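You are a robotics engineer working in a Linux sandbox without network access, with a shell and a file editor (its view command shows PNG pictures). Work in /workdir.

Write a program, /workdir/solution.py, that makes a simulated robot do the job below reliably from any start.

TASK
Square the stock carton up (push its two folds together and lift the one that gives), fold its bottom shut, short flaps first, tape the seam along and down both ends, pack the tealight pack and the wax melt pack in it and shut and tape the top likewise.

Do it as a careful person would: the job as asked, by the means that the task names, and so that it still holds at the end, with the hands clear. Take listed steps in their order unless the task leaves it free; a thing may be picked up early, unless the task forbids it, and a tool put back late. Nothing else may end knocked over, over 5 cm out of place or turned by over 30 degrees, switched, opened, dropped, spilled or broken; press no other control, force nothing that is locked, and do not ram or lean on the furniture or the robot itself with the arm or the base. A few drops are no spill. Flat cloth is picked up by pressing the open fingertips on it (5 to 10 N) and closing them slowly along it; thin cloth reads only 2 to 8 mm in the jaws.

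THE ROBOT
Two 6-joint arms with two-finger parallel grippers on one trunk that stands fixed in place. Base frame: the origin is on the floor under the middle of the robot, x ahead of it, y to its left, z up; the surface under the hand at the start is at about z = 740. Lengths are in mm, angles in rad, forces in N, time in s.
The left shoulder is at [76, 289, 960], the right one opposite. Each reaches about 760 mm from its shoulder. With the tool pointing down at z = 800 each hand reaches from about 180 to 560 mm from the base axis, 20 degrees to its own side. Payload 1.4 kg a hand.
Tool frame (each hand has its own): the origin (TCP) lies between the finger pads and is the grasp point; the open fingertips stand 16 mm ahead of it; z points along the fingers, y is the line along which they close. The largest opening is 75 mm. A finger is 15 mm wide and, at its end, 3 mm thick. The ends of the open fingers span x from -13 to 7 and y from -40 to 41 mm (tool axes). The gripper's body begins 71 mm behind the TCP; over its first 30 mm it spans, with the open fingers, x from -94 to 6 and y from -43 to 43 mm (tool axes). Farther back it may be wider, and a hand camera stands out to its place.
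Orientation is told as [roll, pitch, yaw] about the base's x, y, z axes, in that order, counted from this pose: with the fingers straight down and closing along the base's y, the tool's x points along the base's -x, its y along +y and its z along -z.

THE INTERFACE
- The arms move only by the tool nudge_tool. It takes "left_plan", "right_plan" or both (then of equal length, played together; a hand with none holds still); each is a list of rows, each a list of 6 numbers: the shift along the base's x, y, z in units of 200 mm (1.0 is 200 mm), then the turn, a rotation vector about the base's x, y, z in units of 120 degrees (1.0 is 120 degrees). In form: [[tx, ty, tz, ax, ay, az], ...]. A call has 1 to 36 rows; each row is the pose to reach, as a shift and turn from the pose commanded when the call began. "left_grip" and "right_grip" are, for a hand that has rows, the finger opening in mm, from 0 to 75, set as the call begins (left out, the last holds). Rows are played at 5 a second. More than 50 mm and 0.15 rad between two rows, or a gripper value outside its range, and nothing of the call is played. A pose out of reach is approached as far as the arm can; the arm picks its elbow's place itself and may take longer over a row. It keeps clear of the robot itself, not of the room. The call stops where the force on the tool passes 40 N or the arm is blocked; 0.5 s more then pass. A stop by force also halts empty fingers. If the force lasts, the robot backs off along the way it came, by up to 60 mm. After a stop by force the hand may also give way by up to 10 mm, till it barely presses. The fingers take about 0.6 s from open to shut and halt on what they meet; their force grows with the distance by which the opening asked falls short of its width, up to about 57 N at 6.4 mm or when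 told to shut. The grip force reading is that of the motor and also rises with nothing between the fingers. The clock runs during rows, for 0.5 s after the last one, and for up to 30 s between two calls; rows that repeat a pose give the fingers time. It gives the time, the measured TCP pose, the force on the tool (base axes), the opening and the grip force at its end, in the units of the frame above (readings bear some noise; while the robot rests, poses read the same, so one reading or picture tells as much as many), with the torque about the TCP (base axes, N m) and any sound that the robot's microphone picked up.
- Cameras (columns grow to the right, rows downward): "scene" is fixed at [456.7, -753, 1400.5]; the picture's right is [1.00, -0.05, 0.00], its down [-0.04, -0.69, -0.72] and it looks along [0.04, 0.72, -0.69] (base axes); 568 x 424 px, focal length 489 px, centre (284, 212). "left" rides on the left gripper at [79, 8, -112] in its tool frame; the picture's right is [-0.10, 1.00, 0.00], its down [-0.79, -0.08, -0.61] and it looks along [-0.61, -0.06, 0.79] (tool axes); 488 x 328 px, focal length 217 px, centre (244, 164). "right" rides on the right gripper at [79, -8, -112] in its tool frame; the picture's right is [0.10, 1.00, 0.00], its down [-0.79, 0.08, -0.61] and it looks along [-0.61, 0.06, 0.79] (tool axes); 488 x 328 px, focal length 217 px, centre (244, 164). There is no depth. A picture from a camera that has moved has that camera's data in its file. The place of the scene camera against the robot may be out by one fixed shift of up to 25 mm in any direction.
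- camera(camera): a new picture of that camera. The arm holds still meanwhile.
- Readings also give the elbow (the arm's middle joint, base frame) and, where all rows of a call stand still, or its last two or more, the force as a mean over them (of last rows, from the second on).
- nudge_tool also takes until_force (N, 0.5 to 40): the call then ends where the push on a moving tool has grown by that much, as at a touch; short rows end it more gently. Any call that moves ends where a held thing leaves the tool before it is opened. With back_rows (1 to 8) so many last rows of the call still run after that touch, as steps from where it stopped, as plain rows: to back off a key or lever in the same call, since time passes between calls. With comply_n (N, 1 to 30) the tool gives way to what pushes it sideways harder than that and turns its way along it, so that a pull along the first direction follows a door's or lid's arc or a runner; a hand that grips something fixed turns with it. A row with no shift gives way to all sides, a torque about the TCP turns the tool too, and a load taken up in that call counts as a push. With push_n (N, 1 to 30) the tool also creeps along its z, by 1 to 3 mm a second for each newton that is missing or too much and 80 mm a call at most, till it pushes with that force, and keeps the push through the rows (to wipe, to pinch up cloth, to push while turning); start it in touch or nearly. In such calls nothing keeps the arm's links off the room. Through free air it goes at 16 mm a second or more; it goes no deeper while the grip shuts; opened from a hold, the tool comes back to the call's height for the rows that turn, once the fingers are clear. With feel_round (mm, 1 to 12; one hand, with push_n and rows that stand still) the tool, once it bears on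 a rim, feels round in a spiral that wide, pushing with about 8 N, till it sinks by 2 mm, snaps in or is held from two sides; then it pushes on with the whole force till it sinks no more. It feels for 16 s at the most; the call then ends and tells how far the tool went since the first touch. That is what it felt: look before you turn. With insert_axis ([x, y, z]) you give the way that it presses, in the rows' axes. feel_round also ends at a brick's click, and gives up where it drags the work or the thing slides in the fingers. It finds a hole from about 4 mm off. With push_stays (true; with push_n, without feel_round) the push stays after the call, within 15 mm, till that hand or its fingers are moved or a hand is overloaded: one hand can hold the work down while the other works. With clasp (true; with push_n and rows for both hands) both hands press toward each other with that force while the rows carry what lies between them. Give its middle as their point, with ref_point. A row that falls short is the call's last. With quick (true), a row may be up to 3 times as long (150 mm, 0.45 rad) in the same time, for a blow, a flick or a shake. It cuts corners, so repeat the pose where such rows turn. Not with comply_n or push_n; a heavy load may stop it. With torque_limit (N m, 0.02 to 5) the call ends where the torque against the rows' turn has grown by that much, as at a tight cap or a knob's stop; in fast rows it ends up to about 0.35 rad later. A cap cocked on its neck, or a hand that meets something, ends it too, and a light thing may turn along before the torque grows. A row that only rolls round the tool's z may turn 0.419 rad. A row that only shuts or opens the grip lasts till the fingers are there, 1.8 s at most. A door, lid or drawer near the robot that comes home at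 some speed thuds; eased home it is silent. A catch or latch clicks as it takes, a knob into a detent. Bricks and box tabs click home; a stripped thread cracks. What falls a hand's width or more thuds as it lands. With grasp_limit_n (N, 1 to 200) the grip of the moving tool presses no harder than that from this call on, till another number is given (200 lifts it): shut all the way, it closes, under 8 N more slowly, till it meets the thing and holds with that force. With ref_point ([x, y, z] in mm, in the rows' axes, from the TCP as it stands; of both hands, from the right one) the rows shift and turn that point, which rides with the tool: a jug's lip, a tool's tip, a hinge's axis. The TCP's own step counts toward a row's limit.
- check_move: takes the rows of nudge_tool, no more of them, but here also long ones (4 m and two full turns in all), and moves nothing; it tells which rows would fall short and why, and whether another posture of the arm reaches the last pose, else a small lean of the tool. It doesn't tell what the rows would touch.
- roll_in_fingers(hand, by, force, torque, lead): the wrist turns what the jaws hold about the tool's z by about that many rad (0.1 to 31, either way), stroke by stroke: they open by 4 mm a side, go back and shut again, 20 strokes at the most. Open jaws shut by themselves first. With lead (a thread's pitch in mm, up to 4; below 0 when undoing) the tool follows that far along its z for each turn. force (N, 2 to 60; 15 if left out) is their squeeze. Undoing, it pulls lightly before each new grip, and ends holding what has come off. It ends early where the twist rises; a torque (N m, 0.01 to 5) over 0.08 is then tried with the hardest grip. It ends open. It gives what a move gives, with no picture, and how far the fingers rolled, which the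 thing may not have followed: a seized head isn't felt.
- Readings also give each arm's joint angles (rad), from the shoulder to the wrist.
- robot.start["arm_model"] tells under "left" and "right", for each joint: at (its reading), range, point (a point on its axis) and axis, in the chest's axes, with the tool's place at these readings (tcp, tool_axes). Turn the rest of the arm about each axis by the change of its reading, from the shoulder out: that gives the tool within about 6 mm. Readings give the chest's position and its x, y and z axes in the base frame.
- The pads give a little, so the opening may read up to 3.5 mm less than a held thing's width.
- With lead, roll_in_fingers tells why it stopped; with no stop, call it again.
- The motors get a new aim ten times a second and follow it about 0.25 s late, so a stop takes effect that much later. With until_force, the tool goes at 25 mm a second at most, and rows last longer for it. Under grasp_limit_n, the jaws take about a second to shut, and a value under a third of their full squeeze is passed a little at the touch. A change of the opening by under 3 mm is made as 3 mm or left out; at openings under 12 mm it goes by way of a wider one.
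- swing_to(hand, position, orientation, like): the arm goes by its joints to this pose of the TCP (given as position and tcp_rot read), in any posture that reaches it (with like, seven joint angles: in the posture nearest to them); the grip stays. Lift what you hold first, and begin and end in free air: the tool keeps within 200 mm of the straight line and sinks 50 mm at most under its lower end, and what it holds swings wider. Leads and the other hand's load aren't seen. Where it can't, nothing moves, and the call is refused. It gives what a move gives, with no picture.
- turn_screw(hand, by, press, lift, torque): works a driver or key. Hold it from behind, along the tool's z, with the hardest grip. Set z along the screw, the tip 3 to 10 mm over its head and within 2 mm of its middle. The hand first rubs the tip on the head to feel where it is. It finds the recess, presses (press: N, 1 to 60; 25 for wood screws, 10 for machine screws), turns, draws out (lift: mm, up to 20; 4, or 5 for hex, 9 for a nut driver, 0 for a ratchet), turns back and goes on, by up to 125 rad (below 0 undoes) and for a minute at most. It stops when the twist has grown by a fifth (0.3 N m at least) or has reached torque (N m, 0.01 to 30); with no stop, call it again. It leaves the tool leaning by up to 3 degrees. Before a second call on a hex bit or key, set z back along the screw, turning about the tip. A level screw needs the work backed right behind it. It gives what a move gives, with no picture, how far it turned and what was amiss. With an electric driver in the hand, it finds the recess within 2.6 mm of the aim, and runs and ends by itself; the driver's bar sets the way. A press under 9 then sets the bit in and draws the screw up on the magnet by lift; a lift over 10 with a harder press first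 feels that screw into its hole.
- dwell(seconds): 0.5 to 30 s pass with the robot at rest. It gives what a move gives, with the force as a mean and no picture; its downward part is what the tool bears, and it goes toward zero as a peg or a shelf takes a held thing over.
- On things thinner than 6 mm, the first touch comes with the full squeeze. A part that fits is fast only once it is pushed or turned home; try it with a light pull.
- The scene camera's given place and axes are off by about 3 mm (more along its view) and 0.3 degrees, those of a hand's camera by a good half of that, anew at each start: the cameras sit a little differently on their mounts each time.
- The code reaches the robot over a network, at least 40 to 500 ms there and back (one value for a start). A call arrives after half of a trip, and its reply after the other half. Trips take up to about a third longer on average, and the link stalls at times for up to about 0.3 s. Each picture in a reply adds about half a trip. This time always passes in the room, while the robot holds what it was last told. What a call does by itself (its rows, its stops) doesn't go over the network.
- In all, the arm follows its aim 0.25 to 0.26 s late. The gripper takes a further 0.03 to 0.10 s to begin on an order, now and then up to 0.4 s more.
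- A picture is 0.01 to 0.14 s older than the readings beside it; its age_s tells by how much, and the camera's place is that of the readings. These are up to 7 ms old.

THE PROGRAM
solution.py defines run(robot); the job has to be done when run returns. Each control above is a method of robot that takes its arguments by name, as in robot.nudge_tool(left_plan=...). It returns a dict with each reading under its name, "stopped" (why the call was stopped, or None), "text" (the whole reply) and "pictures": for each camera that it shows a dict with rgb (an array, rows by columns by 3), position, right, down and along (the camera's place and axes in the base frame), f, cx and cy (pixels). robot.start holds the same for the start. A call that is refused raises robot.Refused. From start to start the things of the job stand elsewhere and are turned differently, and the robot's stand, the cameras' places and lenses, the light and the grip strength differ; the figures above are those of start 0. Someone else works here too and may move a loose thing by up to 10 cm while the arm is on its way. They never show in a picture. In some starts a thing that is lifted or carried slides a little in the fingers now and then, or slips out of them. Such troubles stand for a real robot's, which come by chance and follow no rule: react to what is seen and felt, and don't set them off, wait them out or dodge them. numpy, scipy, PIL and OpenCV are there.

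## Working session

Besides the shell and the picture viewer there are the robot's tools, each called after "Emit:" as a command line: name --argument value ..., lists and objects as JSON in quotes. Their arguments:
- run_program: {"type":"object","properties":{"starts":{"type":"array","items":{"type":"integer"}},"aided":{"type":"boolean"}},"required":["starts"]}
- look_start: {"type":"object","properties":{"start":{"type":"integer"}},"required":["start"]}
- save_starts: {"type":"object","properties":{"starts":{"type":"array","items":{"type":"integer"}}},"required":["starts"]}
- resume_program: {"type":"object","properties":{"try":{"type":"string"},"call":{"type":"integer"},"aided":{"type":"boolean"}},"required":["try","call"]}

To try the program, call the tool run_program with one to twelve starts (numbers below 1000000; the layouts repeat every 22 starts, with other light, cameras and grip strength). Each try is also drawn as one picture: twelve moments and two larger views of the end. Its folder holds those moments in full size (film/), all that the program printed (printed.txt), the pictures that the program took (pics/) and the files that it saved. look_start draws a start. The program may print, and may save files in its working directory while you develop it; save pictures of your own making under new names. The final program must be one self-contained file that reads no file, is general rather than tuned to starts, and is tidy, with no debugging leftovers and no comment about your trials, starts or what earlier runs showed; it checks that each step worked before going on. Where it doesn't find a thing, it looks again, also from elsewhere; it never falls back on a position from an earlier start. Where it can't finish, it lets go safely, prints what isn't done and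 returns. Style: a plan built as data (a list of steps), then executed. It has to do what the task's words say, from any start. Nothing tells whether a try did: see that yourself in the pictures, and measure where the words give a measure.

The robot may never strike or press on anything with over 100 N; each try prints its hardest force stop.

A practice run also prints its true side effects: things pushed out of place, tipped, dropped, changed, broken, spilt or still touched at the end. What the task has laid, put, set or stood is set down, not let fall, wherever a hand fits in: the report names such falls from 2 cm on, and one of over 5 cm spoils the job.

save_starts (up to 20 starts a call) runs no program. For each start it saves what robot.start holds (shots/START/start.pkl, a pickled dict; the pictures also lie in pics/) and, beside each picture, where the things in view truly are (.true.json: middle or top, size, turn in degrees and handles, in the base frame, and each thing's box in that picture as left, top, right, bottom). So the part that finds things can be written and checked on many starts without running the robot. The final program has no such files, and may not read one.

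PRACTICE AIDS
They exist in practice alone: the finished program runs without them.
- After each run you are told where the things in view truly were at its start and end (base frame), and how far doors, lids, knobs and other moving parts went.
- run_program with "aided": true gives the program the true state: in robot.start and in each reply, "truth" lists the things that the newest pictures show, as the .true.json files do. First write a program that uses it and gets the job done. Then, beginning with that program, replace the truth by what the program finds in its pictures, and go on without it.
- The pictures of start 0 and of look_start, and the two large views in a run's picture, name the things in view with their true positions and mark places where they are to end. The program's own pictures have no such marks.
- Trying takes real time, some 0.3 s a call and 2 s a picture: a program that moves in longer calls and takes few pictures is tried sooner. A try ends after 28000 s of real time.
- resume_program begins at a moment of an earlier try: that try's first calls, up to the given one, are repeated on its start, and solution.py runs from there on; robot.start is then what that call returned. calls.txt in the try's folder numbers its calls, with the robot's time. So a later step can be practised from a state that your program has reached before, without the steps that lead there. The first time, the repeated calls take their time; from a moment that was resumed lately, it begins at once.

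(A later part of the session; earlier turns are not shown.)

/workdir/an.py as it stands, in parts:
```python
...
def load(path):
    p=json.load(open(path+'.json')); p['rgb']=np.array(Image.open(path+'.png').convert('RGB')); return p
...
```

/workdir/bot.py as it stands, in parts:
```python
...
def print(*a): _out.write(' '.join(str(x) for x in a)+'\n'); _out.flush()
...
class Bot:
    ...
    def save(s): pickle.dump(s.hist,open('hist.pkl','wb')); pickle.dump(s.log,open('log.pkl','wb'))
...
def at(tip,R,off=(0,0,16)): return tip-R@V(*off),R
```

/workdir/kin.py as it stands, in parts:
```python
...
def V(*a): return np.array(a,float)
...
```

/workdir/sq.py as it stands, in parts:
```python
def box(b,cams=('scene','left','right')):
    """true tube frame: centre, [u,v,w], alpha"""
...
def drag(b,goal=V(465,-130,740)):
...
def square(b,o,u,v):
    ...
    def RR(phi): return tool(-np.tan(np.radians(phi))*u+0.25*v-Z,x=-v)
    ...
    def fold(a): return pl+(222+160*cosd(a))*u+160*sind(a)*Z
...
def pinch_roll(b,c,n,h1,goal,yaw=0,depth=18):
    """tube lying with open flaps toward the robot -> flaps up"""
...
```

```bash
cd /workdir && ls && cat kin.py bot.py
```

```text
an.py
bot.py
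dry.py
e1.py
e2.py
e3.py
gun.py
kin.py
last.sh
lib0.py
mk.sh
mont.py
pics
runs
sh.py
shots
solution.py
sq.py
start0
tab.py
v
import numpy as np
from scipy.spatial.transform import Rotation as Rot
DOWN=np.diag([-1.,1.,-1.])
X,Y,Z=np.eye(3)
def V(*a): return np.array(a,float)
def unit(v): v=np.asarray(v,float); return v/np.linalg.norm(v)
def rpy2R(r): return Rot.from_euler('xyz',r).as_matrix()@DOWN
def R2rpy(R): return Rot.from_matrix(R@DOWN.T).as_euler('xyz')
def rot(axis,deg): return Rot.from_rotvec(unit(axis)*np.radians(deg)).as_matrix()
def tool(z,x=None,y=None):
    z=unit(z)
    if x is not None:
        x=unit(x-z*(z@x)); y=np.cross(z,x)
    else:
        y=unit(y-z*(z@y)); x=np.cross(y,z)
    return np.column_stack([x,y,z])
BASE={'left':V(60,300,960),'right':V(60,-300,960)}
SGN={'left':-1,'right':1}
LIM=np.array([[-2.583,3.019],[-1.536,2.059],[0.035,3.054],[-1.536,1.536],[0.035,3.107],[-2.059,2.059]])
L1,L2,OFF,L3,L4,CR=264.,252.2,0.2403,73.9,166.4,44.2
def rz(a): c,s=np.cos(a),np.sin(a); return np.array([[c,-s,0],[s,c,0],[0,0,1]])
def ry(a): c,s=np.cos(a),np.sin(a); return np.array([[c,0,s],[0,1,0],[-s,0,c]])
def rx(a): c,s=np.cos(a),np.sin(a); return np.array([[1,0,0],[0,c,-s],[0,s,c]])
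def fk(h,q,full=False):
    g=SGN[h]
    A=rz(g*q[0]); S=BASE[h]+A@V(20,0,0)
    E=S+A@ry(q[1])@V(0,0,L1)
    P=E+A@ry(q[1]+q[2]-OFF)@V(0,0,L2)
    B=A@ry(q[1]+q[2]+q[3]); W=P+B@V(0,0,L3)
    C=B@rx(g*(q[4]-np.pi/2))
    R=C@rz(g*q[5])
    p=W+R@V(CR,0,L4)
    if full: return p,R,[BASE[h],S,E,P,W,W],[g*Z,A[:,1],A[:,1],A[:,1],g*B[:,0],g*C[:,2]]
    return p,R
def ik(h,p,R):
    g=SGN[h]; W=p-R@V(CR,0,L4)-BASE[h]
    a=np.arctan2(W[1],W[0]); Rl=rz(-a)@R; z=Rl[:,2]
    yaw=np.arcsin(np.clip(-z[1],-1,1)); pit=np.arctan2(z[0],z[2])
    if pit<-1: pit+=2*np.pi
    M=(ry(pit)@rx(yaw)).T@Rl; roll=np.arctan2(M[1,0],M[0,0])
    r=np.hypot(W[0],W[1])-20-L3*np.sin(pit); zz=W[2]-L3*np.cos(pit)
    d=np.hypot(r,zz); c=(d*d-L1*L1-L2*L2)/(2*L1*L2)
    e=np.arccos(np.clip(c,-1,1))
    q2=np.arctan2(r,zz)-np.arctan2(L2*np.sin(e),L1+L2*np.cos(e)); q4=e+OFF
    q=V(g*a,q2,q4,pit-q2-q4,np.pi/2+g*yaw,g*roll)
    m=min((q-LIM[:,0]).min(),(LIM[:,1]-q).min(),(L1+L2-d)/100)
    return q,m
def q6(j): return np.delete(np.array(j,float),2)
KJ=V(80,80,80,10,10,10)
def jac(h,q):
    p,R,P,A=fk(h,q,True)
    return np.array([np.r_[np.cross(a,p-o)/1000,a] for o,a in zip(P,A)]).T
def loaded(h,pose,F,T=(0,0,0)):
    q,_=ik(h,*pose)
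    return fk(h,q+jac(h,q).T@np.r_[F,T]/KJ)
import pickle, time, re
HANDS=('left','right')
def rotvec(R): return Rot.from_matrix(R).as_rotvec()
def fromvec(w): return Rot.from_rotvec(w).as_matrix()
def between(a,b,t): return a[0]+(b[0]-a[0])*t, fromvec(rotvec(b[1]@a[1].T)*t)@a[1]
_out=open('out.txt','w')
def print(*a): _out.write(' '.join(str(x) for x in a)+'\n'); _out.flush()
np.set_printoptions(precision=1,suppress=True,linewidth=200)
def I(v): return '('+','.join('%.0f'%x for x in v)+')'
class Bot:
    def __init__(s,robot,resume=None):
        s.mem={}
        s.r=robot; s.last=robot.start; s.log=[]; s.T={}; s.moved=HANDS
        if 'left_position' not in s.last: s.last=robot.dwell(seconds=0.5)
        s.cmd={h:s.pose(h) for h in HANDS}; s.note(robot.start); s.hist={}
        if resume:
            try:
                H=pickle.load(open(f'/workdir/runs/{resume}/hist.pkl','rb')); t=max(k for k in H if k<=s.last['time_s']+0.01); s.cmd=H[t][0]; s.mem=H[t][1]
            except Exception as e: print('no hist',e)
    def note(s,r):
        s.fresh=[t['name'].replace('stock carton ','') for t in r.get('truth') or []]
        for t in r.get('truth') or []: s.T[t['name'].replace('stock carton ','')]=t
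    def pose(s,h): return V(*s.last[h+'_position']),rpy2R(s.last[h+'_tcp_rot'])
    def q(s,h): return q6(s.last[h+'_joint angles'])
    def force(s,h): return V(*s.last[h+'_force'])
    def show(s,tag=''):
        o=f"[{tag}] t={s.last['time_s']}"
        for h in HANDS: 
            if h in s.moved: o+=f" | {h[0].upper()} {I(s.pose(h)[0])} e{I(s.pose(h)[0]-s.cmd[h][0])} F{I(s.force(h))} w{s.last[h+'_grip_width']:.0f}"
        print(o)
        for l in s.last['text'].split('\n'):
            if not re.match(r'(left_|right_|time_s|chest|left joints|right joints|stops so far|stopped in)',l): print('     >',l[:300])
    def go(s,left=None,right=None,step=30,astep=0.12,grip={},hold=0,tag=None,**kw):
        tg={h:(v if isinstance(v,list) else [v]) for h,v in(('left',left),('right',right)) if v is not None}
        s.moved=list(tg)
        m=max(len(v) for v in tg.values())
        tg={h:[s.cmd[h]]+[(V(*p),R) for p,R in v]+[(V(*v[-1][0]),v[-1][1])]*(m-len(v)) for h,v in tg.items()}
        rows={h:[] for h in tg}
        for i in range(m):
            n=1
            for h,v in tg.items():
                n=max(n,int(np.ceil(np.linalg.norm(v[i+1][0]-v[i][0])/step)),int(np.ceil(np.linalg.norm(rotvec(v[i+1][1]@v[i][1].T))/astep)))
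            for h,v in tg.items(): rows[h]+=[between(v[i],v[i+1],k/n) for k in range(1,n+1)]
        for h in rows: rows[h]+=[rows[h][-1]]*hold
        for h in rows:
            bad=[(k,np.round(ik(h,*p)[0],2)) for k,p in enumerate(rows[h]) if ik(h,*p)[1]<0]
            if bad: print('  !! out of reach',tag,h,len(bad),'of',len(rows[h]),bad[0][0],[float(x) for x in bad[0][1]],[float(x) for x in bad[-1][1]])
        N=len(next(iter(rows.values())))
        for k in range(0,N,36):
            a=dict(kw)
            for h in rows:
                p0,R0=s.cmd[h]
                a[h+'_plan']=[[float(x) for x in np.r_[(p-p0)/200,rotvec(R@R0.T)/np.radians(120)]] for p,R in rows[h][k:k+36]]
                if h in grip and k==0: a[h+'_grip']=grip[h]
                s.cmd[h]=rows[h][k:k+36][-1]
            s.last=s.r.nudge_tool(**a); s.note(s.last)
            if 'out of reach' in s.last['text']:
                s.show('REACH'); s.save(); raise RuntimeError('reach')
            if s.last['stopped']:
                s.show('stopped '+str(s.last['stopped']))
                for h in rows: s.cmd[h]=s.pose(h)
                s.hist[s.last['time_s']]=(dict(s.cmd),dict(s.mem)); return False
            s.hist[s.last['time_s']]=(dict(s.cmd),dict(s.mem))
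        if tag is not None: s.show(tag)
        return True
    def arc(s,h,*poses,n=8):
        qs=[ik(h,*p)[0] for p in (s.cmd[h],)+poses]
        return [fk(h,a+(c-a)*k/n) for a,c in zip(qs,qs[1:]) for k in range(1,n+1)]
    def shift(s,h,d,**kw): return s.go(**{h:(s.cmd[h][0]+d,s.cmd[h][1])},**kw)
    def grip(s,hold=3,**g):
        kw={k:g.pop(k) for k in list(g) if k not in HANDS}
        return s.go(**{h:s.cmd[h] for h in g},grip=g,hold=hold,**kw)
    def look(s,*cams,tag=''):
        for c in cams:
            r=s.r.camera(camera=c); s.note(r)
            s.log.append(dict(cam=c,tag=tag,cmd=dict(s.cmd),pic=r['pictures'][c],truth=r.get('truth'),state={k:v for k,v in s.last.items() if k not in('pictures','truth','text')}))
        return s.log[-1]['pic']
    def save(s): pickle.dump(s.hist,open('hist.pkl','wb')); pickle.dump(s.log,open('log.pkl','wb'))
    def angles(s,only=''):
        c=s.T.get('stock carton',{})
        print(f'   ',c.get('centre'),c.get('yaw'),c.get('tilt'),' '.join(f"{''.join(w[0] for w in n.replace(' flap','').split())}={t['now']:g}" for n,t in sorted(s.T.items()) if 'now' in t and n in s.fresh and only in n))
    def flat(s):
        T=s.T; bw=V(*T['back wall']['centre']); v=unit(V(*T['back top flap']['centre'])-V(*T['back bottom flap']['centre'])); u=np.cross(v,Z)
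        o=bw-160*u; o[2]=740; return o,u,v
    def tip(s,h): p,R=s.pose(h); return p+16*R[:,2]
def sind(a): return np.sin(np.radians(a))
def cosd(a): return np.cos(np.radians(a))
def at(tip,R,off=(0,0,16)): return tip-R@V(*off),R
```

```bash
cd /workdir && cat sq.py e2.py mk.sh dry.py last.sh sh.py; cat gun.py e3.py
```

```text
def box(b,cams=('scene','left','right')):
    """true tube frame: centre, [u,v,w], alpha"""
    T={}
    for c in cams:
        b.look(c); T.update({n:b.T[n] for n in b.fresh})
    al=[T[n]['now'] for n in('left wall','right wall') if n in T]+[180-T[n]['now'] for n in('back wall',) if n in T]
    a=al[0] if al else 90; e=V(cosd(a),0,sind(a)); n=V(-sind(a),0,cosd(a))
    W={'front':(V(0,0,0),Z,51),'left':(V(-110,0,1.75)+80*e+1.75*n,-n,47),'right':(V(110,0,1.75)+80*e-1.75*n,n,47),'back':(160*e+3.5*Z,-Z,51)}
    P=[];Q=[]
    for k,(c,inw,h) in W.items():
        nm='stock carton' if k=='front' else k+' wall'
        if nm in T: P.append(c);Q.append(T[nm]['centre'])
        for s,f in((1,'top'),(-1,'bottom')):
            t=T.get(f'{k} {f} flap')
            if t: P.append(c+s*Y*(h+40*cosd(t['now'])+1.75*sind(t['now']))+inw*(40*sind(t['now'])+1.75*(1-cosd(t['now'])))); Q.append(t['centre'])
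    P=np.array(P)-(80*e+1.75*Z);Q=np.array(Q,float); R=Rot.align_vectors(Q-Q.mean(0),P-P.mean(0))[0].as_matrix(); c=Q.mean(0)-R@P.mean(0)
    print('  box',I(c),'u',I(100*R[:,0]),'v',I(100*R[:,1]),'a',a,'n',len(P),'err %.1f'%np.abs(P@R.T+c-Q).max(),' '.join(f"{''.join(w[0] for w in n.split()[:2])}={t['now']:.0f}" for n,t in sorted(T.items()) if 'flap' in n and abs(t['now'])>3))
    return c,R,a
def lean(h,p,out=0,side=0):
    """tool pointing down, leaning away from the arm's base"""
    r=unit((p-BASE[h])*V(1,1,0)); return tool(-Z+np.tan(np.radians(out))*r+np.tan(np.radians(side))*SGN[h]*Y,x=-r)
def drag(b,goal=V(465,-130,740)):
    for k in range(5):
        c,R,a=box(b); c[2]=740; u=R[:,0]; turn=(-90-np.degrees(np.arctan2(u[1],u[0]))+180)%360-180
        if k==4 or abs(turn)<4 and np.linalg.norm(c-goal)<20: return c-79*u,u,R[:,1]
        t=np.clip(turn,-50,50); d=rot(Z,-t/2)@Y*100
        def P(h,s,z,F=0):
            p=c+(goal-c)*s-SGN[h]*(rot(Z,t*s)@d)+z*Z
            return loaded(h,at(p,lean(h,p,25)),-F*Z)
        b.go(**{h:b.arc(h,P(h,0,70)) for h in HANDS},grip={'left':0,'right':0})
        b.go(**{h:P(h,0,9,5) for h in HANDS},tag='press',step=15,hold=1)
        b.go(**{h:[P(h,s,9,5) for s in np.linspace(0.2,1.05,5)] for h in HANDS},tag='drag',step=15,hold=1)
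        b.go(**{h:[P(h,1,25),P(h,1,150)] for h in HANDS})
def square(b,o,u,v):
    RL=tool(1.1*u+0.1*v-Z,x=-v)
    def RR(phi): return tool(-np.tan(np.radians(phi))*u+0.25*v-Z,x=-v)
    pl=o-110*u; pr=o+270*u
    b.go(left=b.arc('left',at(pl-25*u+100*Z,RL)),right=b.arc('right',at(pr+20*u+100*Z,RR(0))),grip={'left':0,'right':0})
    b.go(left=at(pl-15*u-2*Z,RL),right=at(pr+18*u-2*Z,RR(0)),step=15)
    def fold(a): return pl+(222+160*cosd(a))*u+160*sind(a)*Z
    def P(a,F):
        B=fold(a); d=unit(B-pl); phi=np.interp(a,[0,45,90,135],[0,-18,-18,0])
        return loaded('left',at(pl,RL),F*(d@u)*u-2*Z),loaded('right',at(B-4*Z,RR(phi)),-F*d)
    def push(*aF,see=False):
        L,R=zip(*[P(*x) for x in aF]); b.go(left=list(L),right=list(R),tag=str(aF[-1]),step=10,hold=1)
        print('    D %.0f'%np.linalg.norm(b.tip('right')-b.tip('left')))
        if see: box(b,['scene'])
    push((0,5),(0,12))
    push((6,18),(12,27))
    push((25,16),(40,11))
    push((60,8),(80,7),(100,7))
    push((115,8),(128,9),(138,10))
    b.go(right=b.cmd['right'],hold=4)
    L,R=zip(*[P(*x) for x in((120,4),(100,0))])
    b.go(left=[L[0],at(pl-30*u+10*Z,RL),at(pl-70*u+40*Z,RL),at(pl-70*u+120*Z,RL)],right=list(R)+[at(fold(80)+30*u+30*Z,RR(0)),at(fold(80)+60*u+60*Z,RR(10))],step=15,tag='away')
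def pinch_roll(b,c,n,h1,goal,yaw=0,depth=18):
    """tube lying with open flaps toward the robot -> flaps up"""
    f=np.cross(n,Z); turn=yaw+np.degrees(np.arctan2(n[0],n[1]))
    def P(h,th,rel,dz=0,back=0,W=0):
        s=th/90; T=rot(Z,s*turn)@rot(n,th)
        R=tool(f*cosd(rel)-Z*sind(rel),x=-Z)
        m=c+(goal-c)*s; m[2]=740+83.5*cosd(th)+h1*sind(th)+dz
        p=m+T@(-SGN[h]*111.75*n-(127-depth+back)*f-5*Z)
        return loaded(h,(p,T@R),W*Z)
    def both(*a,**k): return {h:P(h,*a,**k) for h in HANDS}
    b.go(**{h:b.arc(h,P(h,0,45,130,45),P(h,0,20,15,50)) for h in HANDS},grip={'left':50,'right':50},tag='before')
    b.go(**both(0,17),tag='in',step=12,hold=1)
    b.grip(left=0,right=0,tag='pinch',grasp_limit_n=200)
    b.go(**{h:[P(h,0,17,20,W=1)]+[P(h,t,17,25,W=1) for t in (10,20,30,40,48)] for h in HANDS},tag='half',step=15,hold=1); box(b,['scene'])
    for h in HANDS:
        b.grip(**{h:0},grasp_limit_n=4,tag='light')
        b.go(**{h:P(h,48,-25,25,W=1)},tag='back',astep=0.08,hold=1)
        b.grip(**{h:0},grasp_limit_n=200,tag='firm'); box(b,['scene'])
    b.go(**{h:[P(h,t,-25,25,W=1) for t in (60,70,80,90)] for h in HANDS},tag='full',step=15,hold=1); box(b,['scene'])
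    b.go(**both(90,-25,-5),tag='set',step=8,hold=1); box(b,['scene'])
    b.grip(left=40,right=40)
    b.go(**both(90,-40,0,60),tag='clear')
def run(robot):
    b=Bot(robot,'016_start9')
    c,R,a=box(b)
    pinch_roll(b,c,-R[:,0],131,V(450,-80,0)); box(b)
    b.save()
#!/bin/bash
cat kin.py bot.py "$@" > solution.py
import sys,os,pickle,json,runpy,glob
from kin import *
class Fake:
    class Refused(Exception): pass
    def __init__(s,i):
        if i.isdigit():
            s.start=pickle.load(open(f'/workdir/shots/{int(i)%22}/start.pkl','rb'))
            s.start['truth']=[t for c in ('scene','left','right') for t in json.load(open(f'/workdir/shots/{int(i)%22}/pics/000_{c}.true.json'))['things']]
        else:
            log=pickle.load(open(i+'/log.pkl','rb')); k=int(sys.argv[2]) if len(sys.argv)>2 else -1
            s.start=dict(log[k]['state'],truth=[t for e in log[:k]+[log[k]] for t in e['truth']],text='',pictures={c:log[k]['pic'] for c in('scene','left','right')})
        s.s=dict(s.start)
    def nudge_tool(s,**a):
        s.s=dict(s.s)
        for h in('left','right'):
            if h+'_plan' in a:
                r=V(*a[h+'_plan'][-1]); p=V(*s.s[h+'_position'])+r[:3]*200; R=Rot.from_rotvec(r[3:]*np.radians(120)).as_matrix()@rpy2R(s.s[h+'_tcp_rot'])
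                s.s[h+'_position']=list(p); s.s[h+'_tcp_rot']=list(R2rpy(R)); s.s[h+'_joint angles']=list(np.insert(ik(h,p,R)[0],2,0))
        return s.s
    def swing_to(s,hand,position,orientation,**k):
        s.s=dict(s.s); s.s[hand+'_position']=position; s.s[hand+'_tcp_rot']=orientation; return s.s
    def camera(s,camera): return dict(s.start,truth=s.start['truth'])
    def dwell(s,seconds): return s.s
os.makedirs('/tmp/dry',exist_ok=True); f=Fake(sys.argv[1]); os.chdir('/tmp/dry')
try: runpy.run_path('/workdir/solution.py')['run'](f)
finally:
    for l in open('out.txt'):
        if '!!' in l: print(l.rstrip())
print('dry ok')
#!/bin/bash
d=$(ls -d /workdir/runs/*_start${1:-*} | sort | tail -1); echo $d; cat $d/out.txt
import sys,glob
from an import *
d=sorted(glob.glob('/workdir/runs/*_start'+(sys.argv[4] if len(sys.argv)>4 else '*')))[-1]
fs=sorted(glob.glob(d+'/pics/*.png'))
sel=sys.argv[1]
if ':' in sel or ',' in sel or sel.lstrip('-').isdigit():
    fs=eval('fs['+sel+']') if ':' in sel else [fs[int(i)] for i in sel.split(',') if i]
else: fs=[f for f in fs if sel in f.split('/')[-1]]
ims=[]
for f in fs:
    im=np.array(Image.open(f).convert('RGB')); cv2.putText(im,f.split('/')[-1][:-4],(2,14),0,0.55,(0,255,0),1); ims.append(im)
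sheet(ims,'/workdir/v/a.png',int(sys.argv[2]),float(sys.argv[3])); print(len(fs))
def gun_frame(b):
    t=b.T['blue tape gun']; return V(*t['centre']),rot(Z,t['yaw'])
def gun_grip(G,rev,beta=0,at=V(-55,-17,-2)):
    c,R=G; x,y,z=R.T
    return c+R@at,tool(sind(beta)*x-cosd(beta)*z,x=rev*x)
def up(p,d): return p[0]+d*Z,p[1]
READY=(V(420,-500,769),rot(Z,50))
def gun_move(b,A,B,beta=20):
    a=gun_grip(A,-1,beta); c=gun_grip(B,-1,beta)
    b.go(right=up(a,90),grip={'right':60}); b.go(right=a,tag='at gun',step=20,hold=1)
    b.grip(right=0,tag='shut'); b.go(right=up(a,40),tag='lift',hold=2); b.look('scene','right'); print(b.T['blue tape gun'])
    b.go(right=[up(c,40),c],tag='set',hold=1); b.grip(right=60); b.go(right=up(c,80))
def hand_for(roller,t,lam,G):
    x=-cosd(lam)*Z-sind(lam)*t; y=-t*cosd(lam)+Z*sind(lam); R=np.column_stack([x,y,np.cross(x,y)])
    return gun_grip((roller-R@V(141.5,-50.5,0),R),1,*G)
def gun_loaded(b,roller,t,lam,G,F=V(0,0,0)):
    p,R=hand_for(roller,t,lam,G); W=4.5*Z; com=p+70*R[:,0]
    return loaded('right',(p,R),W+F,(np.cross(com-p,W)+np.cross(roller-p,F))/1000)
def roller_at(b,G):
    p,R=b.pose('right'); p0,R0=gun_grip((V(0,0,0),np.eye(3)),1,*G); Rg=R@R0.T
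    return p+Rg@(V(141.5,-50.5,0)-p0),Rg
def run(robot):
    b=Bot(robot,'012_start9')
    G=(0,V(-55,-17,-2)); s=V(473,-320,740+10+12)
    def P(d,lam,F=0): return gun_loaded(b,s+V(*d),Y,lam,G,-F*Z)
    def see(tag):
        b.look('left',tag=tag); r,Rg=roller_at(b,G); print('   roller',I(r-s),'x',I(100*Rg[:,0]),[ (k,t['centre']) for k,t in b.T.items() if 'tape' in k or k=='stock carton'])
    L=(V(620,-200,800),tool(V(0.2,-1,-0.6),x=Z))
    L=(V(470,-90,830),tool(V(0.2,-1,-1),x=-X))
    b.go(left=b.arc('left',L),right=b.arc('right',P((0,0,80),10)),tag='over',hold=2)
    b.go(right=P((0,0,0),10,10),tag='press',hold=2)
    b.go(right=P((0,40,0),10,10),tag='40',hold=2,step=10); see('40')
    b.go(right=P((0,40,20),10,0),tag='up',hold=2,step=10); see('up')
    b.go(right=[P((0,40,20),-25,0),P((0,40,0),-25,10)],tag='press',hold=2); see('press')
    b.go(right=P((0,80,0),-25,10),tag='80',hold=2,step=10); see('80')
    b.go(right=P((0,80,30),-25,0),tag='up',hold=2,step=10); see('up')
    b.look('scene')
    b.save()
```

View /workdir/start0/pics/000_scene.png

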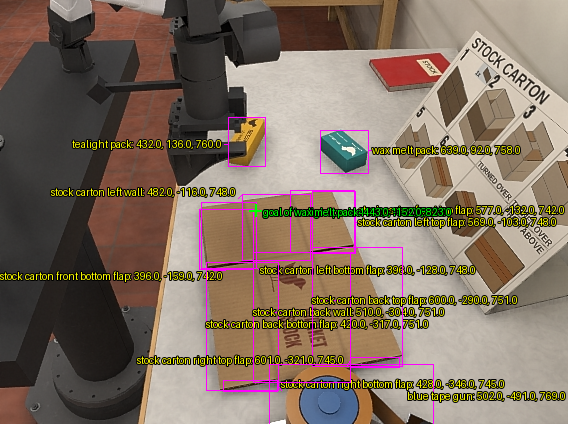

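```bash
cd /workdir && python -c "
import json
for c in ('scene','left','right'):
    for t in json.load(open(f'shots/0/pics/000_{c}.true.json'))['things']: print(c,{k:v for k,v in t.items() if k!='box'})
" | cut -c1-330 | head -30; cat runs/017_start9/out.txt | head; ls runs
```

```text
scene {'name': 'tealight pack', 'centre': [432.0, 136.0, 760.0], 'size': [125.0, 46.0, 40.0], 'yaw': -108.0, 'tilt': 0, 'foot_top_z': [740.0, 780.0]}
scene {'name': 'stock carton inside', 'top': [443.0, -152.0, 823.0], 'size': [208.0, 148.0], 'yaw': -82.0}
scene {'name': 'wax melt pack', 'centre': [639.0, 92.0, 758.0], 'size': [95.0, 54.0, 36.0], 'yaw': 118.0, 'tilt': 0, 'foot_top_z': [740.0, 776.0]}
scene {'name': 'stock carton left bottom flap', 'centre': [396.0, -128.0, 748.0], 'handles': [[368.0, -158.0, 749.0]], 'moves': 'turns', 'axis': [0.15, -0.99, 0.03], 'pivot': [436.0, -123.0, 748.0], 'now': 0.0, 'shut_open': [90.0, 0.0]}
scene {'name': 'stock carton front bottom flap', 'centre': [396.0, -159.0, 742.0], 'handles': [[359.0, -128.0, 742.0]], 'moves': 'turns', 'axis': [-0.15, 0.99, 0.0], 'pivot': [437.0, -153.0, 742.0], 'now': 0.0, 'shut_open': [90.0, 0.0]}
scene {'name': 'stock carton left wall', 'centre': [482.0, -116.0, 748.0], 'moves': 'turns', 'axis': [-0.99, -0.15, 0.0], 'pivot': [494.0, -195.0, 749.0], 'now': 2.0, 'shut_open': [90.0, 0.0]}
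scene {'name': 'stock carton back bottom flap', 'centre': [420.0, -317.0, 751.0], 'handles': [[393.0, -357.0, 751.0]], 'moves': 'turns', 'axis': [0.15, -0.99, 0.0], 'pivot': [460.0, -311.0, 751.0], 'now': 0.0, 'shut_open': [90.0, 0.0]}
scene {'name': 'stock carton right bottom flap', 'centre': [428.0, -346.0, 745.0], 'handles': [[392.0, -326.0, 744.0]], 'moves': 'turns', 'axis': [-0.15, 0.99, -0.03], 'pivot': [468.0, -340.0, 745.0], 'now': -0.0, 'shut_open': [90.0, 0.0]}
scene {'name': 'stock carton back wall', 'centre': [510.0, -304.0, 751.0], 'moves': 'turns', 'axis': [-0.99, -0.15, 0.0], 'pivot': [526.0, -413.0, 749.0], 'now': 178.0, 'shut_open': [90.0, 0.0]}
scene {'name': 'stock carton left top flap', 'centre': [569.0, -103.0, 748.0], 'handles': [[601.0, -98.0, 748.0]], 'moves': 'turns', 'axis': [-0.15, 0.99, -0.03], 'pivot': [529.0, -109.0, 748.0], 'now': 0.0, 'shut_open': [90.0, 0.0]}
scene {'name': 'stock carton front top flap', 'centre': [577.0, -132.0, 742.0], 'handles': [[609.0, -128.0, 742.0]], 'moves': 'turns', 'axis': [0.15, -0.99, 0.0], 'pivot': [537.0, -138.0, 742.0], 'now': 0.0, 'shut_open': [90.0, 0.0]}
scene {'name': 'stock carton back top flap', 'centre': [600.0, -290.0, 751.0], 'handles': [[632.0, -286.0, 751.0]], 'moves': 'turns', 'axis': [-0.15, 0.99, 0.0], 'pivot': [560.0, -296.0, 751.0], 'now': 0.0, 'shut_open': [90.0, 0.0]}
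scene {'name': 'stock carton right top flap', 'centre': [601.0, -321.0, 745.0], 'handles': [[633.0, -316.0, 745.0]], 'moves': 'turns', 'axis': [0.15, -0.99, 0.03], 'pivot': [561.0, -327.0, 745.0], 'now': -0.0, 'shut_open': [90.0, 0.0]}
scene {'name': 'blue tape gun', 'centre': [502.0, -491.0, 769.0], 'size': [307.0, 125.0, 58.0], 'yaw': 10.0, 'tilt': 0, 'foot_top_z': [740.0, 798.0], 'handles': [[413.0, -524.0, 769.0]]}
left {'name': 'tealight pack', 'centre': [432.0, 136.0, 760.0], 'size': [125.0, 46.0, 40.0], 'yaw': -108.0, 'tilt': 0, 'foot_top_z': [740.0, 780.0]}
left {'name': 'stock carton inside', 'top': [443.0, -152.0, 823.0], 'size': [208.0, 148.0], 'yaw': -82.0}
left {'name': 'wax melt pack', 'centre': [639.0, 92.0, 758.0], 'size': [95.0, 54.0, 36.0], 'yaw': 118.0, 'tilt': 0, 'foot_top_z': [740.0, 776.0]}
left {'name': 'stock carton left bottom flap', 'centre': [396.0, -128.0, 748.0], 'handles': [[368.0, -158.0, 749.0]], 'moves': 'turns', 'axis': [0.15, -0.99, 0.03], 'pivot': [436.0, -123.0, 748.0], 'now': 0.0, 'shut_open': [90.0, 0.0]}
left {'name': 'stock carton front bottom flap', 'centre': [396.0, -159.0, 742.0], 'handles': [[359.0, -128.0, 742.0]], 'moves': 'turns', 'axis': [-0.15, 0.99, 0.0], 'pivot': [437.0, -153.0, 742.0], 'now': 0.0, 'shut_open': [90.0, 0.0]}
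left {'name': 'stock carton left wall', 'centre': [482.0, -116.0, 748.0], 'moves': 'turns', 'axis': [-0.99, -0.15, 0.0], 'pivot': [494.0, -195.0, 749.0], 'now': 2.0, 'shut_open': [90.0, 0.0]}
left {'name': 'stock carton back bottom flap', 'centre': [420.0, -317.0, 751.0], 'handles': [[393.0, -357.0, 751.0]], 'moves': 'turns', 'axis': [0.15, -0.99, 0.0], 'pivot': [460.0, -311.0, 751.0], 'now': 0.0, 'shut_open': [90.0, 0.0]}
left {'name': 'stock carton right bottom flap', 'centre': [428.0, -346.0, 745.0], 'handles': [[392.0, -326.0, 744.0]], 'moves': 'turns', 'axis': [-0.15, 0.99, -0.03], 'pivot': [468.0, -340.0, 745.0], 'now': -0.0, 'shut_open': [90.0, 0.0]}
left {'name': 'stock carton back wall', 'centre': [510.0, -304.0, 751.0], 'moves': 'turns', 'axis': [-0.99, -0.15, 0.0], 'pivot': [526.0, -413.0, 749.0], 'now': 178.0, 'shut_open': [90.0, 0.0]}
left {'name': 'stock carton left top flap', 'centre': [569.0, -103.0, 748.0], 'handles': [[601.0, -98.0, 748.0]], 'moves': 'turns', 'axis': [-0.15, 0.99, -0.03], 'pivot': [529.0, -109.0, 748.0], 'now': 0.0, 'shut_open': [90.0, 0.0]}
left {'name': 'stock carton front top flap', 'centre': [577.0, -132.0, 742.0], 'handles': [[609.0, -128.0, 742.0]], 'moves': 'turns', 'axis': [0.15, -0.99, 0.0], 'pivot': [537.0, -138.0, 742.0], 'now': 0.0, 'shut_open': [90.0, 0.0]}
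left {'name': 'stock carton back top flap', 'centre': [600.0, -290.0, 751.0], 'handles': [[632.0, -286.0, 751.0]], 'moves': 'turns', 'axis': [-0.15, 0.99, 0.0], 'pivot': [560.0, -296.0, 751.0], 'now': 0.0, 'shut_open': [90.0, 0.0]}
left {'name': 'stock carton right top flap', 'centre': [601.0, -321.0, 745.0], 'handles': [[633.0, -316.0, 745.0]], 'moves': 'turns', 'axis': [0.15, -0.99, 0.03], 'pivot': [561.0, -327.0, 745.0], 'now': -0.0, 'shut_open': [90.0, 0.0]}
left {'name': 'blue tape gun', 'centre': [502.0, -491.0, 769.0], 'size': [307.0, 125.0, 58.0], 'yaw': 10.0, 'tilt': 0, 'foot_top_z': [740.0, 798.0], 'handles': [[413.0, -524.0, 769.0]]}
right {'name': 'tealight pack', 'centre': [432.0, 136.0, 760.0], 'size': [125.0, 46.0, 40.0], 'yaw': -108.0, 'tilt': 0, 'foot_top_z': [740.0, 780.0]}
right {'name': 'stock carton inside', 'top': [443.0, -152.0, 823.0], 'size': [208.0, 148.0], 'yaw': -82.0}
  box (457,-90,824) u (-9,-100,-0) v (100,-9,0) a 87.0 n 12 err 1.0 
[beside] t=48.4 | L (463,70,828) e(-2,2,1) F(-3,3,4) w54 | R (444,-246,839) e(4,-2,6) F(-1,-2,3) w0
[clasp] t=50.5 | L (461,41,833) e(16,27,-4) F(-3,10,3) w54 | R (445,-217,835) e(8,-28,-8) F(2,-9,-0) w0
[lift] t=51.9 | L (462,41,843) e(17,27,-19) F(4,6,-6) w54 | R (440,-216,852) e(3,-27,-16) F(0,-8,-3) w0
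  box (466,-93,830) u (-8,-100,-3) v (100,-8,-3) a 89.6 n 11 err 0.6 
[rolled] t=53.6 | L (460,42,881) e(13,25,-22) F(-2,6,-3) w54 | R (446,-216,888) e(8,-28,-17) F(-1,-7,-2) w0
  box (447,-90,824) u (-2,-100,-0) v (100,-2,0) a 89.8 n 11 err 0.7 
[rolled] t=55.5 | L (452,39,902) e(2,21,-27) F(-3,5,-4) w54 | R (449,-211,914) e(8,-26,-14) F(-1,-5,-2) w0
  box (443,-101,823) u (7,-100,-0) v (100,7,0) a 96.5 n 11 err 0.9 
[rolled] t=57.4 | L (452,23,940) e(-1,2,0) F(-6,1,-1) w54 | R (442,-186,934) e(-1,-3,-5) F(-3,1,-1) w0
003_start0
004_start0
004_start10
004_start4
005_start11
006_start16
007_start9
008_start9
009_start9
010_start9
011_start9
012_start9
013_start9
014_start9
015_start9
016_start9
017_start9
018_start9
019_start9
020_start9
021_start9
022_start31
023_start9
```

```bash
cd /workdir && sed -i 's/P(h,0,45,130,45),P(h,0,20,15,50)/P(h,0,50,130,45),P(h,0,30,15,45)/; s/both(0,17)/both(0,24)/; s/P(h,0,17,20,W=1)\]+\[P(h,t,17,25,W=1)/P(h,0,24,20,W=1)]+[P(h,t,24,25,W=1)/' sq.py && ./mk.sh sq.py e2.py && python dry.py runs/017_start9 2
```

```text
dry ok
```

Emit:
resume_program --try "016_start9" --call 19 --aided true

```text
start 9: the program crashed; ended at 47 s after 4 calls; force stops 0; side effects: none; picture: runs/024_start9/film.png
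truly, at the start (base frame, mm): stock carton middle [473.0, -70.0, 742.0], turned -90.0 degrees; tealight pack middle [422.0, 255.0, 760.0], turned 95.0 degrees; stock carton inside top [428.0, -70.0, 823.0], turned -90.0 degrees; wax melt pack middle [617.0, 223.0, 758.0], turned -167.0 degrees; blue tape gun middle [502.0, -491.0, 769.0], turned 10.0 degrees; stock carton back bottom flap middle [382.0, -230.0, 751.0], turned to 0.0 degrees (shut 90.0, open 0.0); stock carton back wall middle [473.0, -230.0, 751.0], turned to 178.0 degrees (shut 90.0, open 0.0); stock carton back top flap middle [564.0, -230.0, 751.0], turned to 0.0 degrees (shut 90.0, open 0.0)
truly, at the end (base frame, mm): stock carton middle [478.0, -77.0, 742.0], turned -94.0 degrees; tealight pack middle [422.0, 255.0, 760.0], turned 95.0 degrees; stock carton inside top [433.0, -73.0, 823.0], turned -94.0 degrees; wax melt pack middle [617.0, 223.0, 758.0], turned -167.0 degrees; stock carton right bottom flap middle [381.0, -198.0, 821.0], turned to -0.0 degrees (shut 90.0, open 0.0); stock carton left bottom flap middle [397.0, 25.0, 822.0], turned to 0.0 degrees (shut 90.0, open 0.0); stock carton back bottom flap middle [384.0, -103.0, 902.0], turned to 0.5 degrees (shut 90.0, open 0.0); stock carton right wall middle [469.0, -204.0, 822.0], turned to 78.2 degrees (shut 90.0, open 0.0); stock carton left wall middle [485.0, 19.0, 822.0], turned to 78.2 degrees (shut 90.0, open 0.0); stock carton front bottom flap middle [387.0, -70.0, 743.0], turned to 1.2 degrees (shut 90.0, open 0.0); stock carton back wall middle [475.0, -109.0, 902.0], turned to 101.8 degrees (shut 90.0, open 0.0); stock carton right top flap middle [556.0, -211.0, 821.0], turned to 0.0 degrees (shut 90.0, open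 0.0); stock carton left top flap middle [572.0, 11.0, 822.0], turned to 1.2 degrees (shut 90.0, open 0.0); stock carton back top flap middle [567.0, -116.0, 902.0], turned to -0.3 degrees (shut 90.0, open 0.0); stock carton front top flap middle [569.0, -83.0, 742.0], turned to 0.5 degrees (shut 90.0, open 0.0); blue tape gun middle [502.0, -491.0, 769.0], turned 10.0 degrees
truly, parts that move: stock carton back bottom flap turns from 90 (shut) to 0 (open) degrees: 0 at the start, 0 to 0.5 on the way, 0.5 at the end; stock carton back wall turns from 90 (shut) to 0 (open) degrees: 178 at the start, 45 to 178 on the way, 101.8 at the end; stock carton back top flap turns from 90 (shut) to 0 (open) degrees: 0 at the start, -0.3 to 0 on the way, -0.3 at the end; stock carton left wall turns from 90 (shut) to 0 (open) degrees: 2 at the start, 2 to 135 on the way, 78.2 at the end; stock carton left bottom flap turns from 90 (shut) to 0 (open) degrees: 0 at the start, 0 to 0 on the way, 0 at the end; stock carton left top flap turns from 90 (shut) to 0 (open) degrees: 0 at the start, 0 to 2.7 on the way, 1.2 at the end; stock carton front bottom flap turns from 90 (shut) to 0 (open) degrees: 0 at the start, 0 to 1.3 on the way, 1.2 at the end; stock carton front top flap turns from 90 (shut) to 0 (open) degrees: 0 at the start, 0 to 0.5 on the way, 0.5 at the end
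Traceback (most recent call last):
  File "solution.py", line 224, in run
    pinch_roll(b,c,-R[:,0],131,V(450,-80,0)); box(b)
    ~~~~~~~~~~^^^^^^^^^^^^^^^^^^^^^^^^^^^^^^
  File "solution.py", line 209, in pinch_roll
    b.go(**{h:b.arc(h,P(h,0,50,130,45),P(h,0,30,15,45)) for h in HANDS},grip={'left':50,'right':50},tag='before')
    ~~~~^^^^^^^^^^^^^^^^^^^^^^^^^^^^^^^^^^^^^^^^^^^^^^^^^^^^^^^^^^^^^^^^^^^^^^^^^^^^^^^^^^^^^^^^^^^^^^^^^^^^^^^^^
  File "solution.py", line 113, in go
    s.show('REACH'); s.save(); raise RuntimeError('reach')
                               ^^^^^^^^^^^^^^^^^^^^^^^^^^^
RuntimeError: reach
```

```bash
cd /workdir && ./last.sh; cat runs/024_start9/calls.txt | tail -8 | cut -c1-200
```

```text
/workdir/runs/024_start9
  box (457,-90,824) u (-9,-100,-0) v (100,-9,0) a 87.0 n 12 err 1.0 
[REACH] t=46.6 | L (324,21,871) e(10,-14,38) F(1,0,2) w51 | R (311,-171,870) e(17,17,36) F(0,-1,3) w50
     > left hand out of reach, approached as far as the arm can: row 22 (row 22: the arm would meet the robot's body; short by 13.0 mm and 0.035 rad)
     > right hand out of reach, approached as far as the arm can: row 22 (row 22: the arm would meet the robot's body; short by 15.0 mm and 0.052 rad)
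16 31.1 s nudge_tool
17 34.3 s nudge_tool
18 35.9 s nudge_tool
19 41.2 s nudge_tool
20 41.2 s camera
21 41.4 s camera
22 41.5 s camera
23 46.6 s nudge_tool
```

```bash
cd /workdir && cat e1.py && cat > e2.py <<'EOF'
def run(robot):
    b=Bot(robot)
    o,u,v=drag(b,V(520,-120,740))
    square(b,o,u,v)
    c,R,a=box(b)
    if a<30: c=V(515,-50,824)
    pinch_roll(b,c,-R[:,0],131,V(450,-80,0)); box(b)
    b.save()
EOF
cat > /tmp/t.py <<'EOF'
def run(robot):
    b=Bot(robot)
    square(b,V(520,-41,740),-Y,X)
    pinch_roll(b,V(515,-50,824),Y,131,V(450,-80,0))
EOF
./mk.sh sq.py /tmp/t.py && python dry.py 9
```

```text
def run(robot):
    b=Bot(robot); b.look('scene','left','right')
    T=b.T
    c=V(*T['back wall']['centre'])*0.6+V(*T['left wall']['centre'])*0.4
    rng=np.random.default_rng(1)
    park={'left':(V(300,420,1000),DOWN),'right':(V(300,-480,1000),DOWN)}
    b.go(**park)
    for h in HANDS:
        n=0; cur=b.cmd[h]
        while n<14:
            z=rot(Z,rng.uniform(-100,100))@rot(Y,-rng.uniform(0,65))@-Z
            R=rot(z,rng.uniform(-70,70))@tool(z,x=-X-0.3*Z)
            d=R@unit(V(-0.35,0,1))
            p=c-d*rng.uniform(260,380)-R@V(79,0,-112)+rng.normal(0,15,3)
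            if p[2]<860 or p[0]<230: continue
            if min(ik(h,*between(cur,(p,R),t))[1] for t in np.linspace(0.1,1,10))<0.08: continue
            b.go(**{h:(p,R)},step=45,astep=0.14,hold=2,tag=h); cur=(p,R); n+=1
            b.look(h)
            if n%4==0: b.look('scene')
        b.go(**{h:park[h]})
    b.save()
    R=DOWN
    b.go(left=(V(380,330,780),R),grip={'left':0},tag='above')
    b.shift('left',V(0,0,-60),step=5,until_force=4,tag='touch')
    for k in range(6): b.shift('left',V(0,0,-3),hold=2,tag='press')
    for k in range(8): b.shift('left',V(0,0,3),hold=2,tag='lift')
    b.shift('left',V(0,0,100),tag='up')
  !! out of reach away right 5 of 23 5 [0.5, 1.24, 0.24, 1.5, 1.76, 0.46] [0.45, 1.2, 0.24, 1.59, 1.89, 0.4]
dry ok
```

```bash
cd /workdir && python - <<'EOF'
s=open('sq.py').read()
s=s.replace("at(fold(80)+30*u+30*Z,RR(0)),at(fold(80)+60*u+60*Z,RR(10))","at(fold(80)+25*u+5*Z,RR(0)),at(fold(80)+70*u-40*v+10*Z,RR(10))")
open('sq.py','w').write(s)
EOF
./mk.sh sq.py /tmp/t.py && python dry.py 9;  ./mk.sh sq.py e2.py && python dry.py 9
```

```text
  !! out of reach away right 5 of 22 5 [0.5, 1.24, 0.24, 1.5, 1.76, 0.46] [0.45, 1.2, 0.24, 1.59, 1.89, 0.4]
dry ok
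dry ok
```

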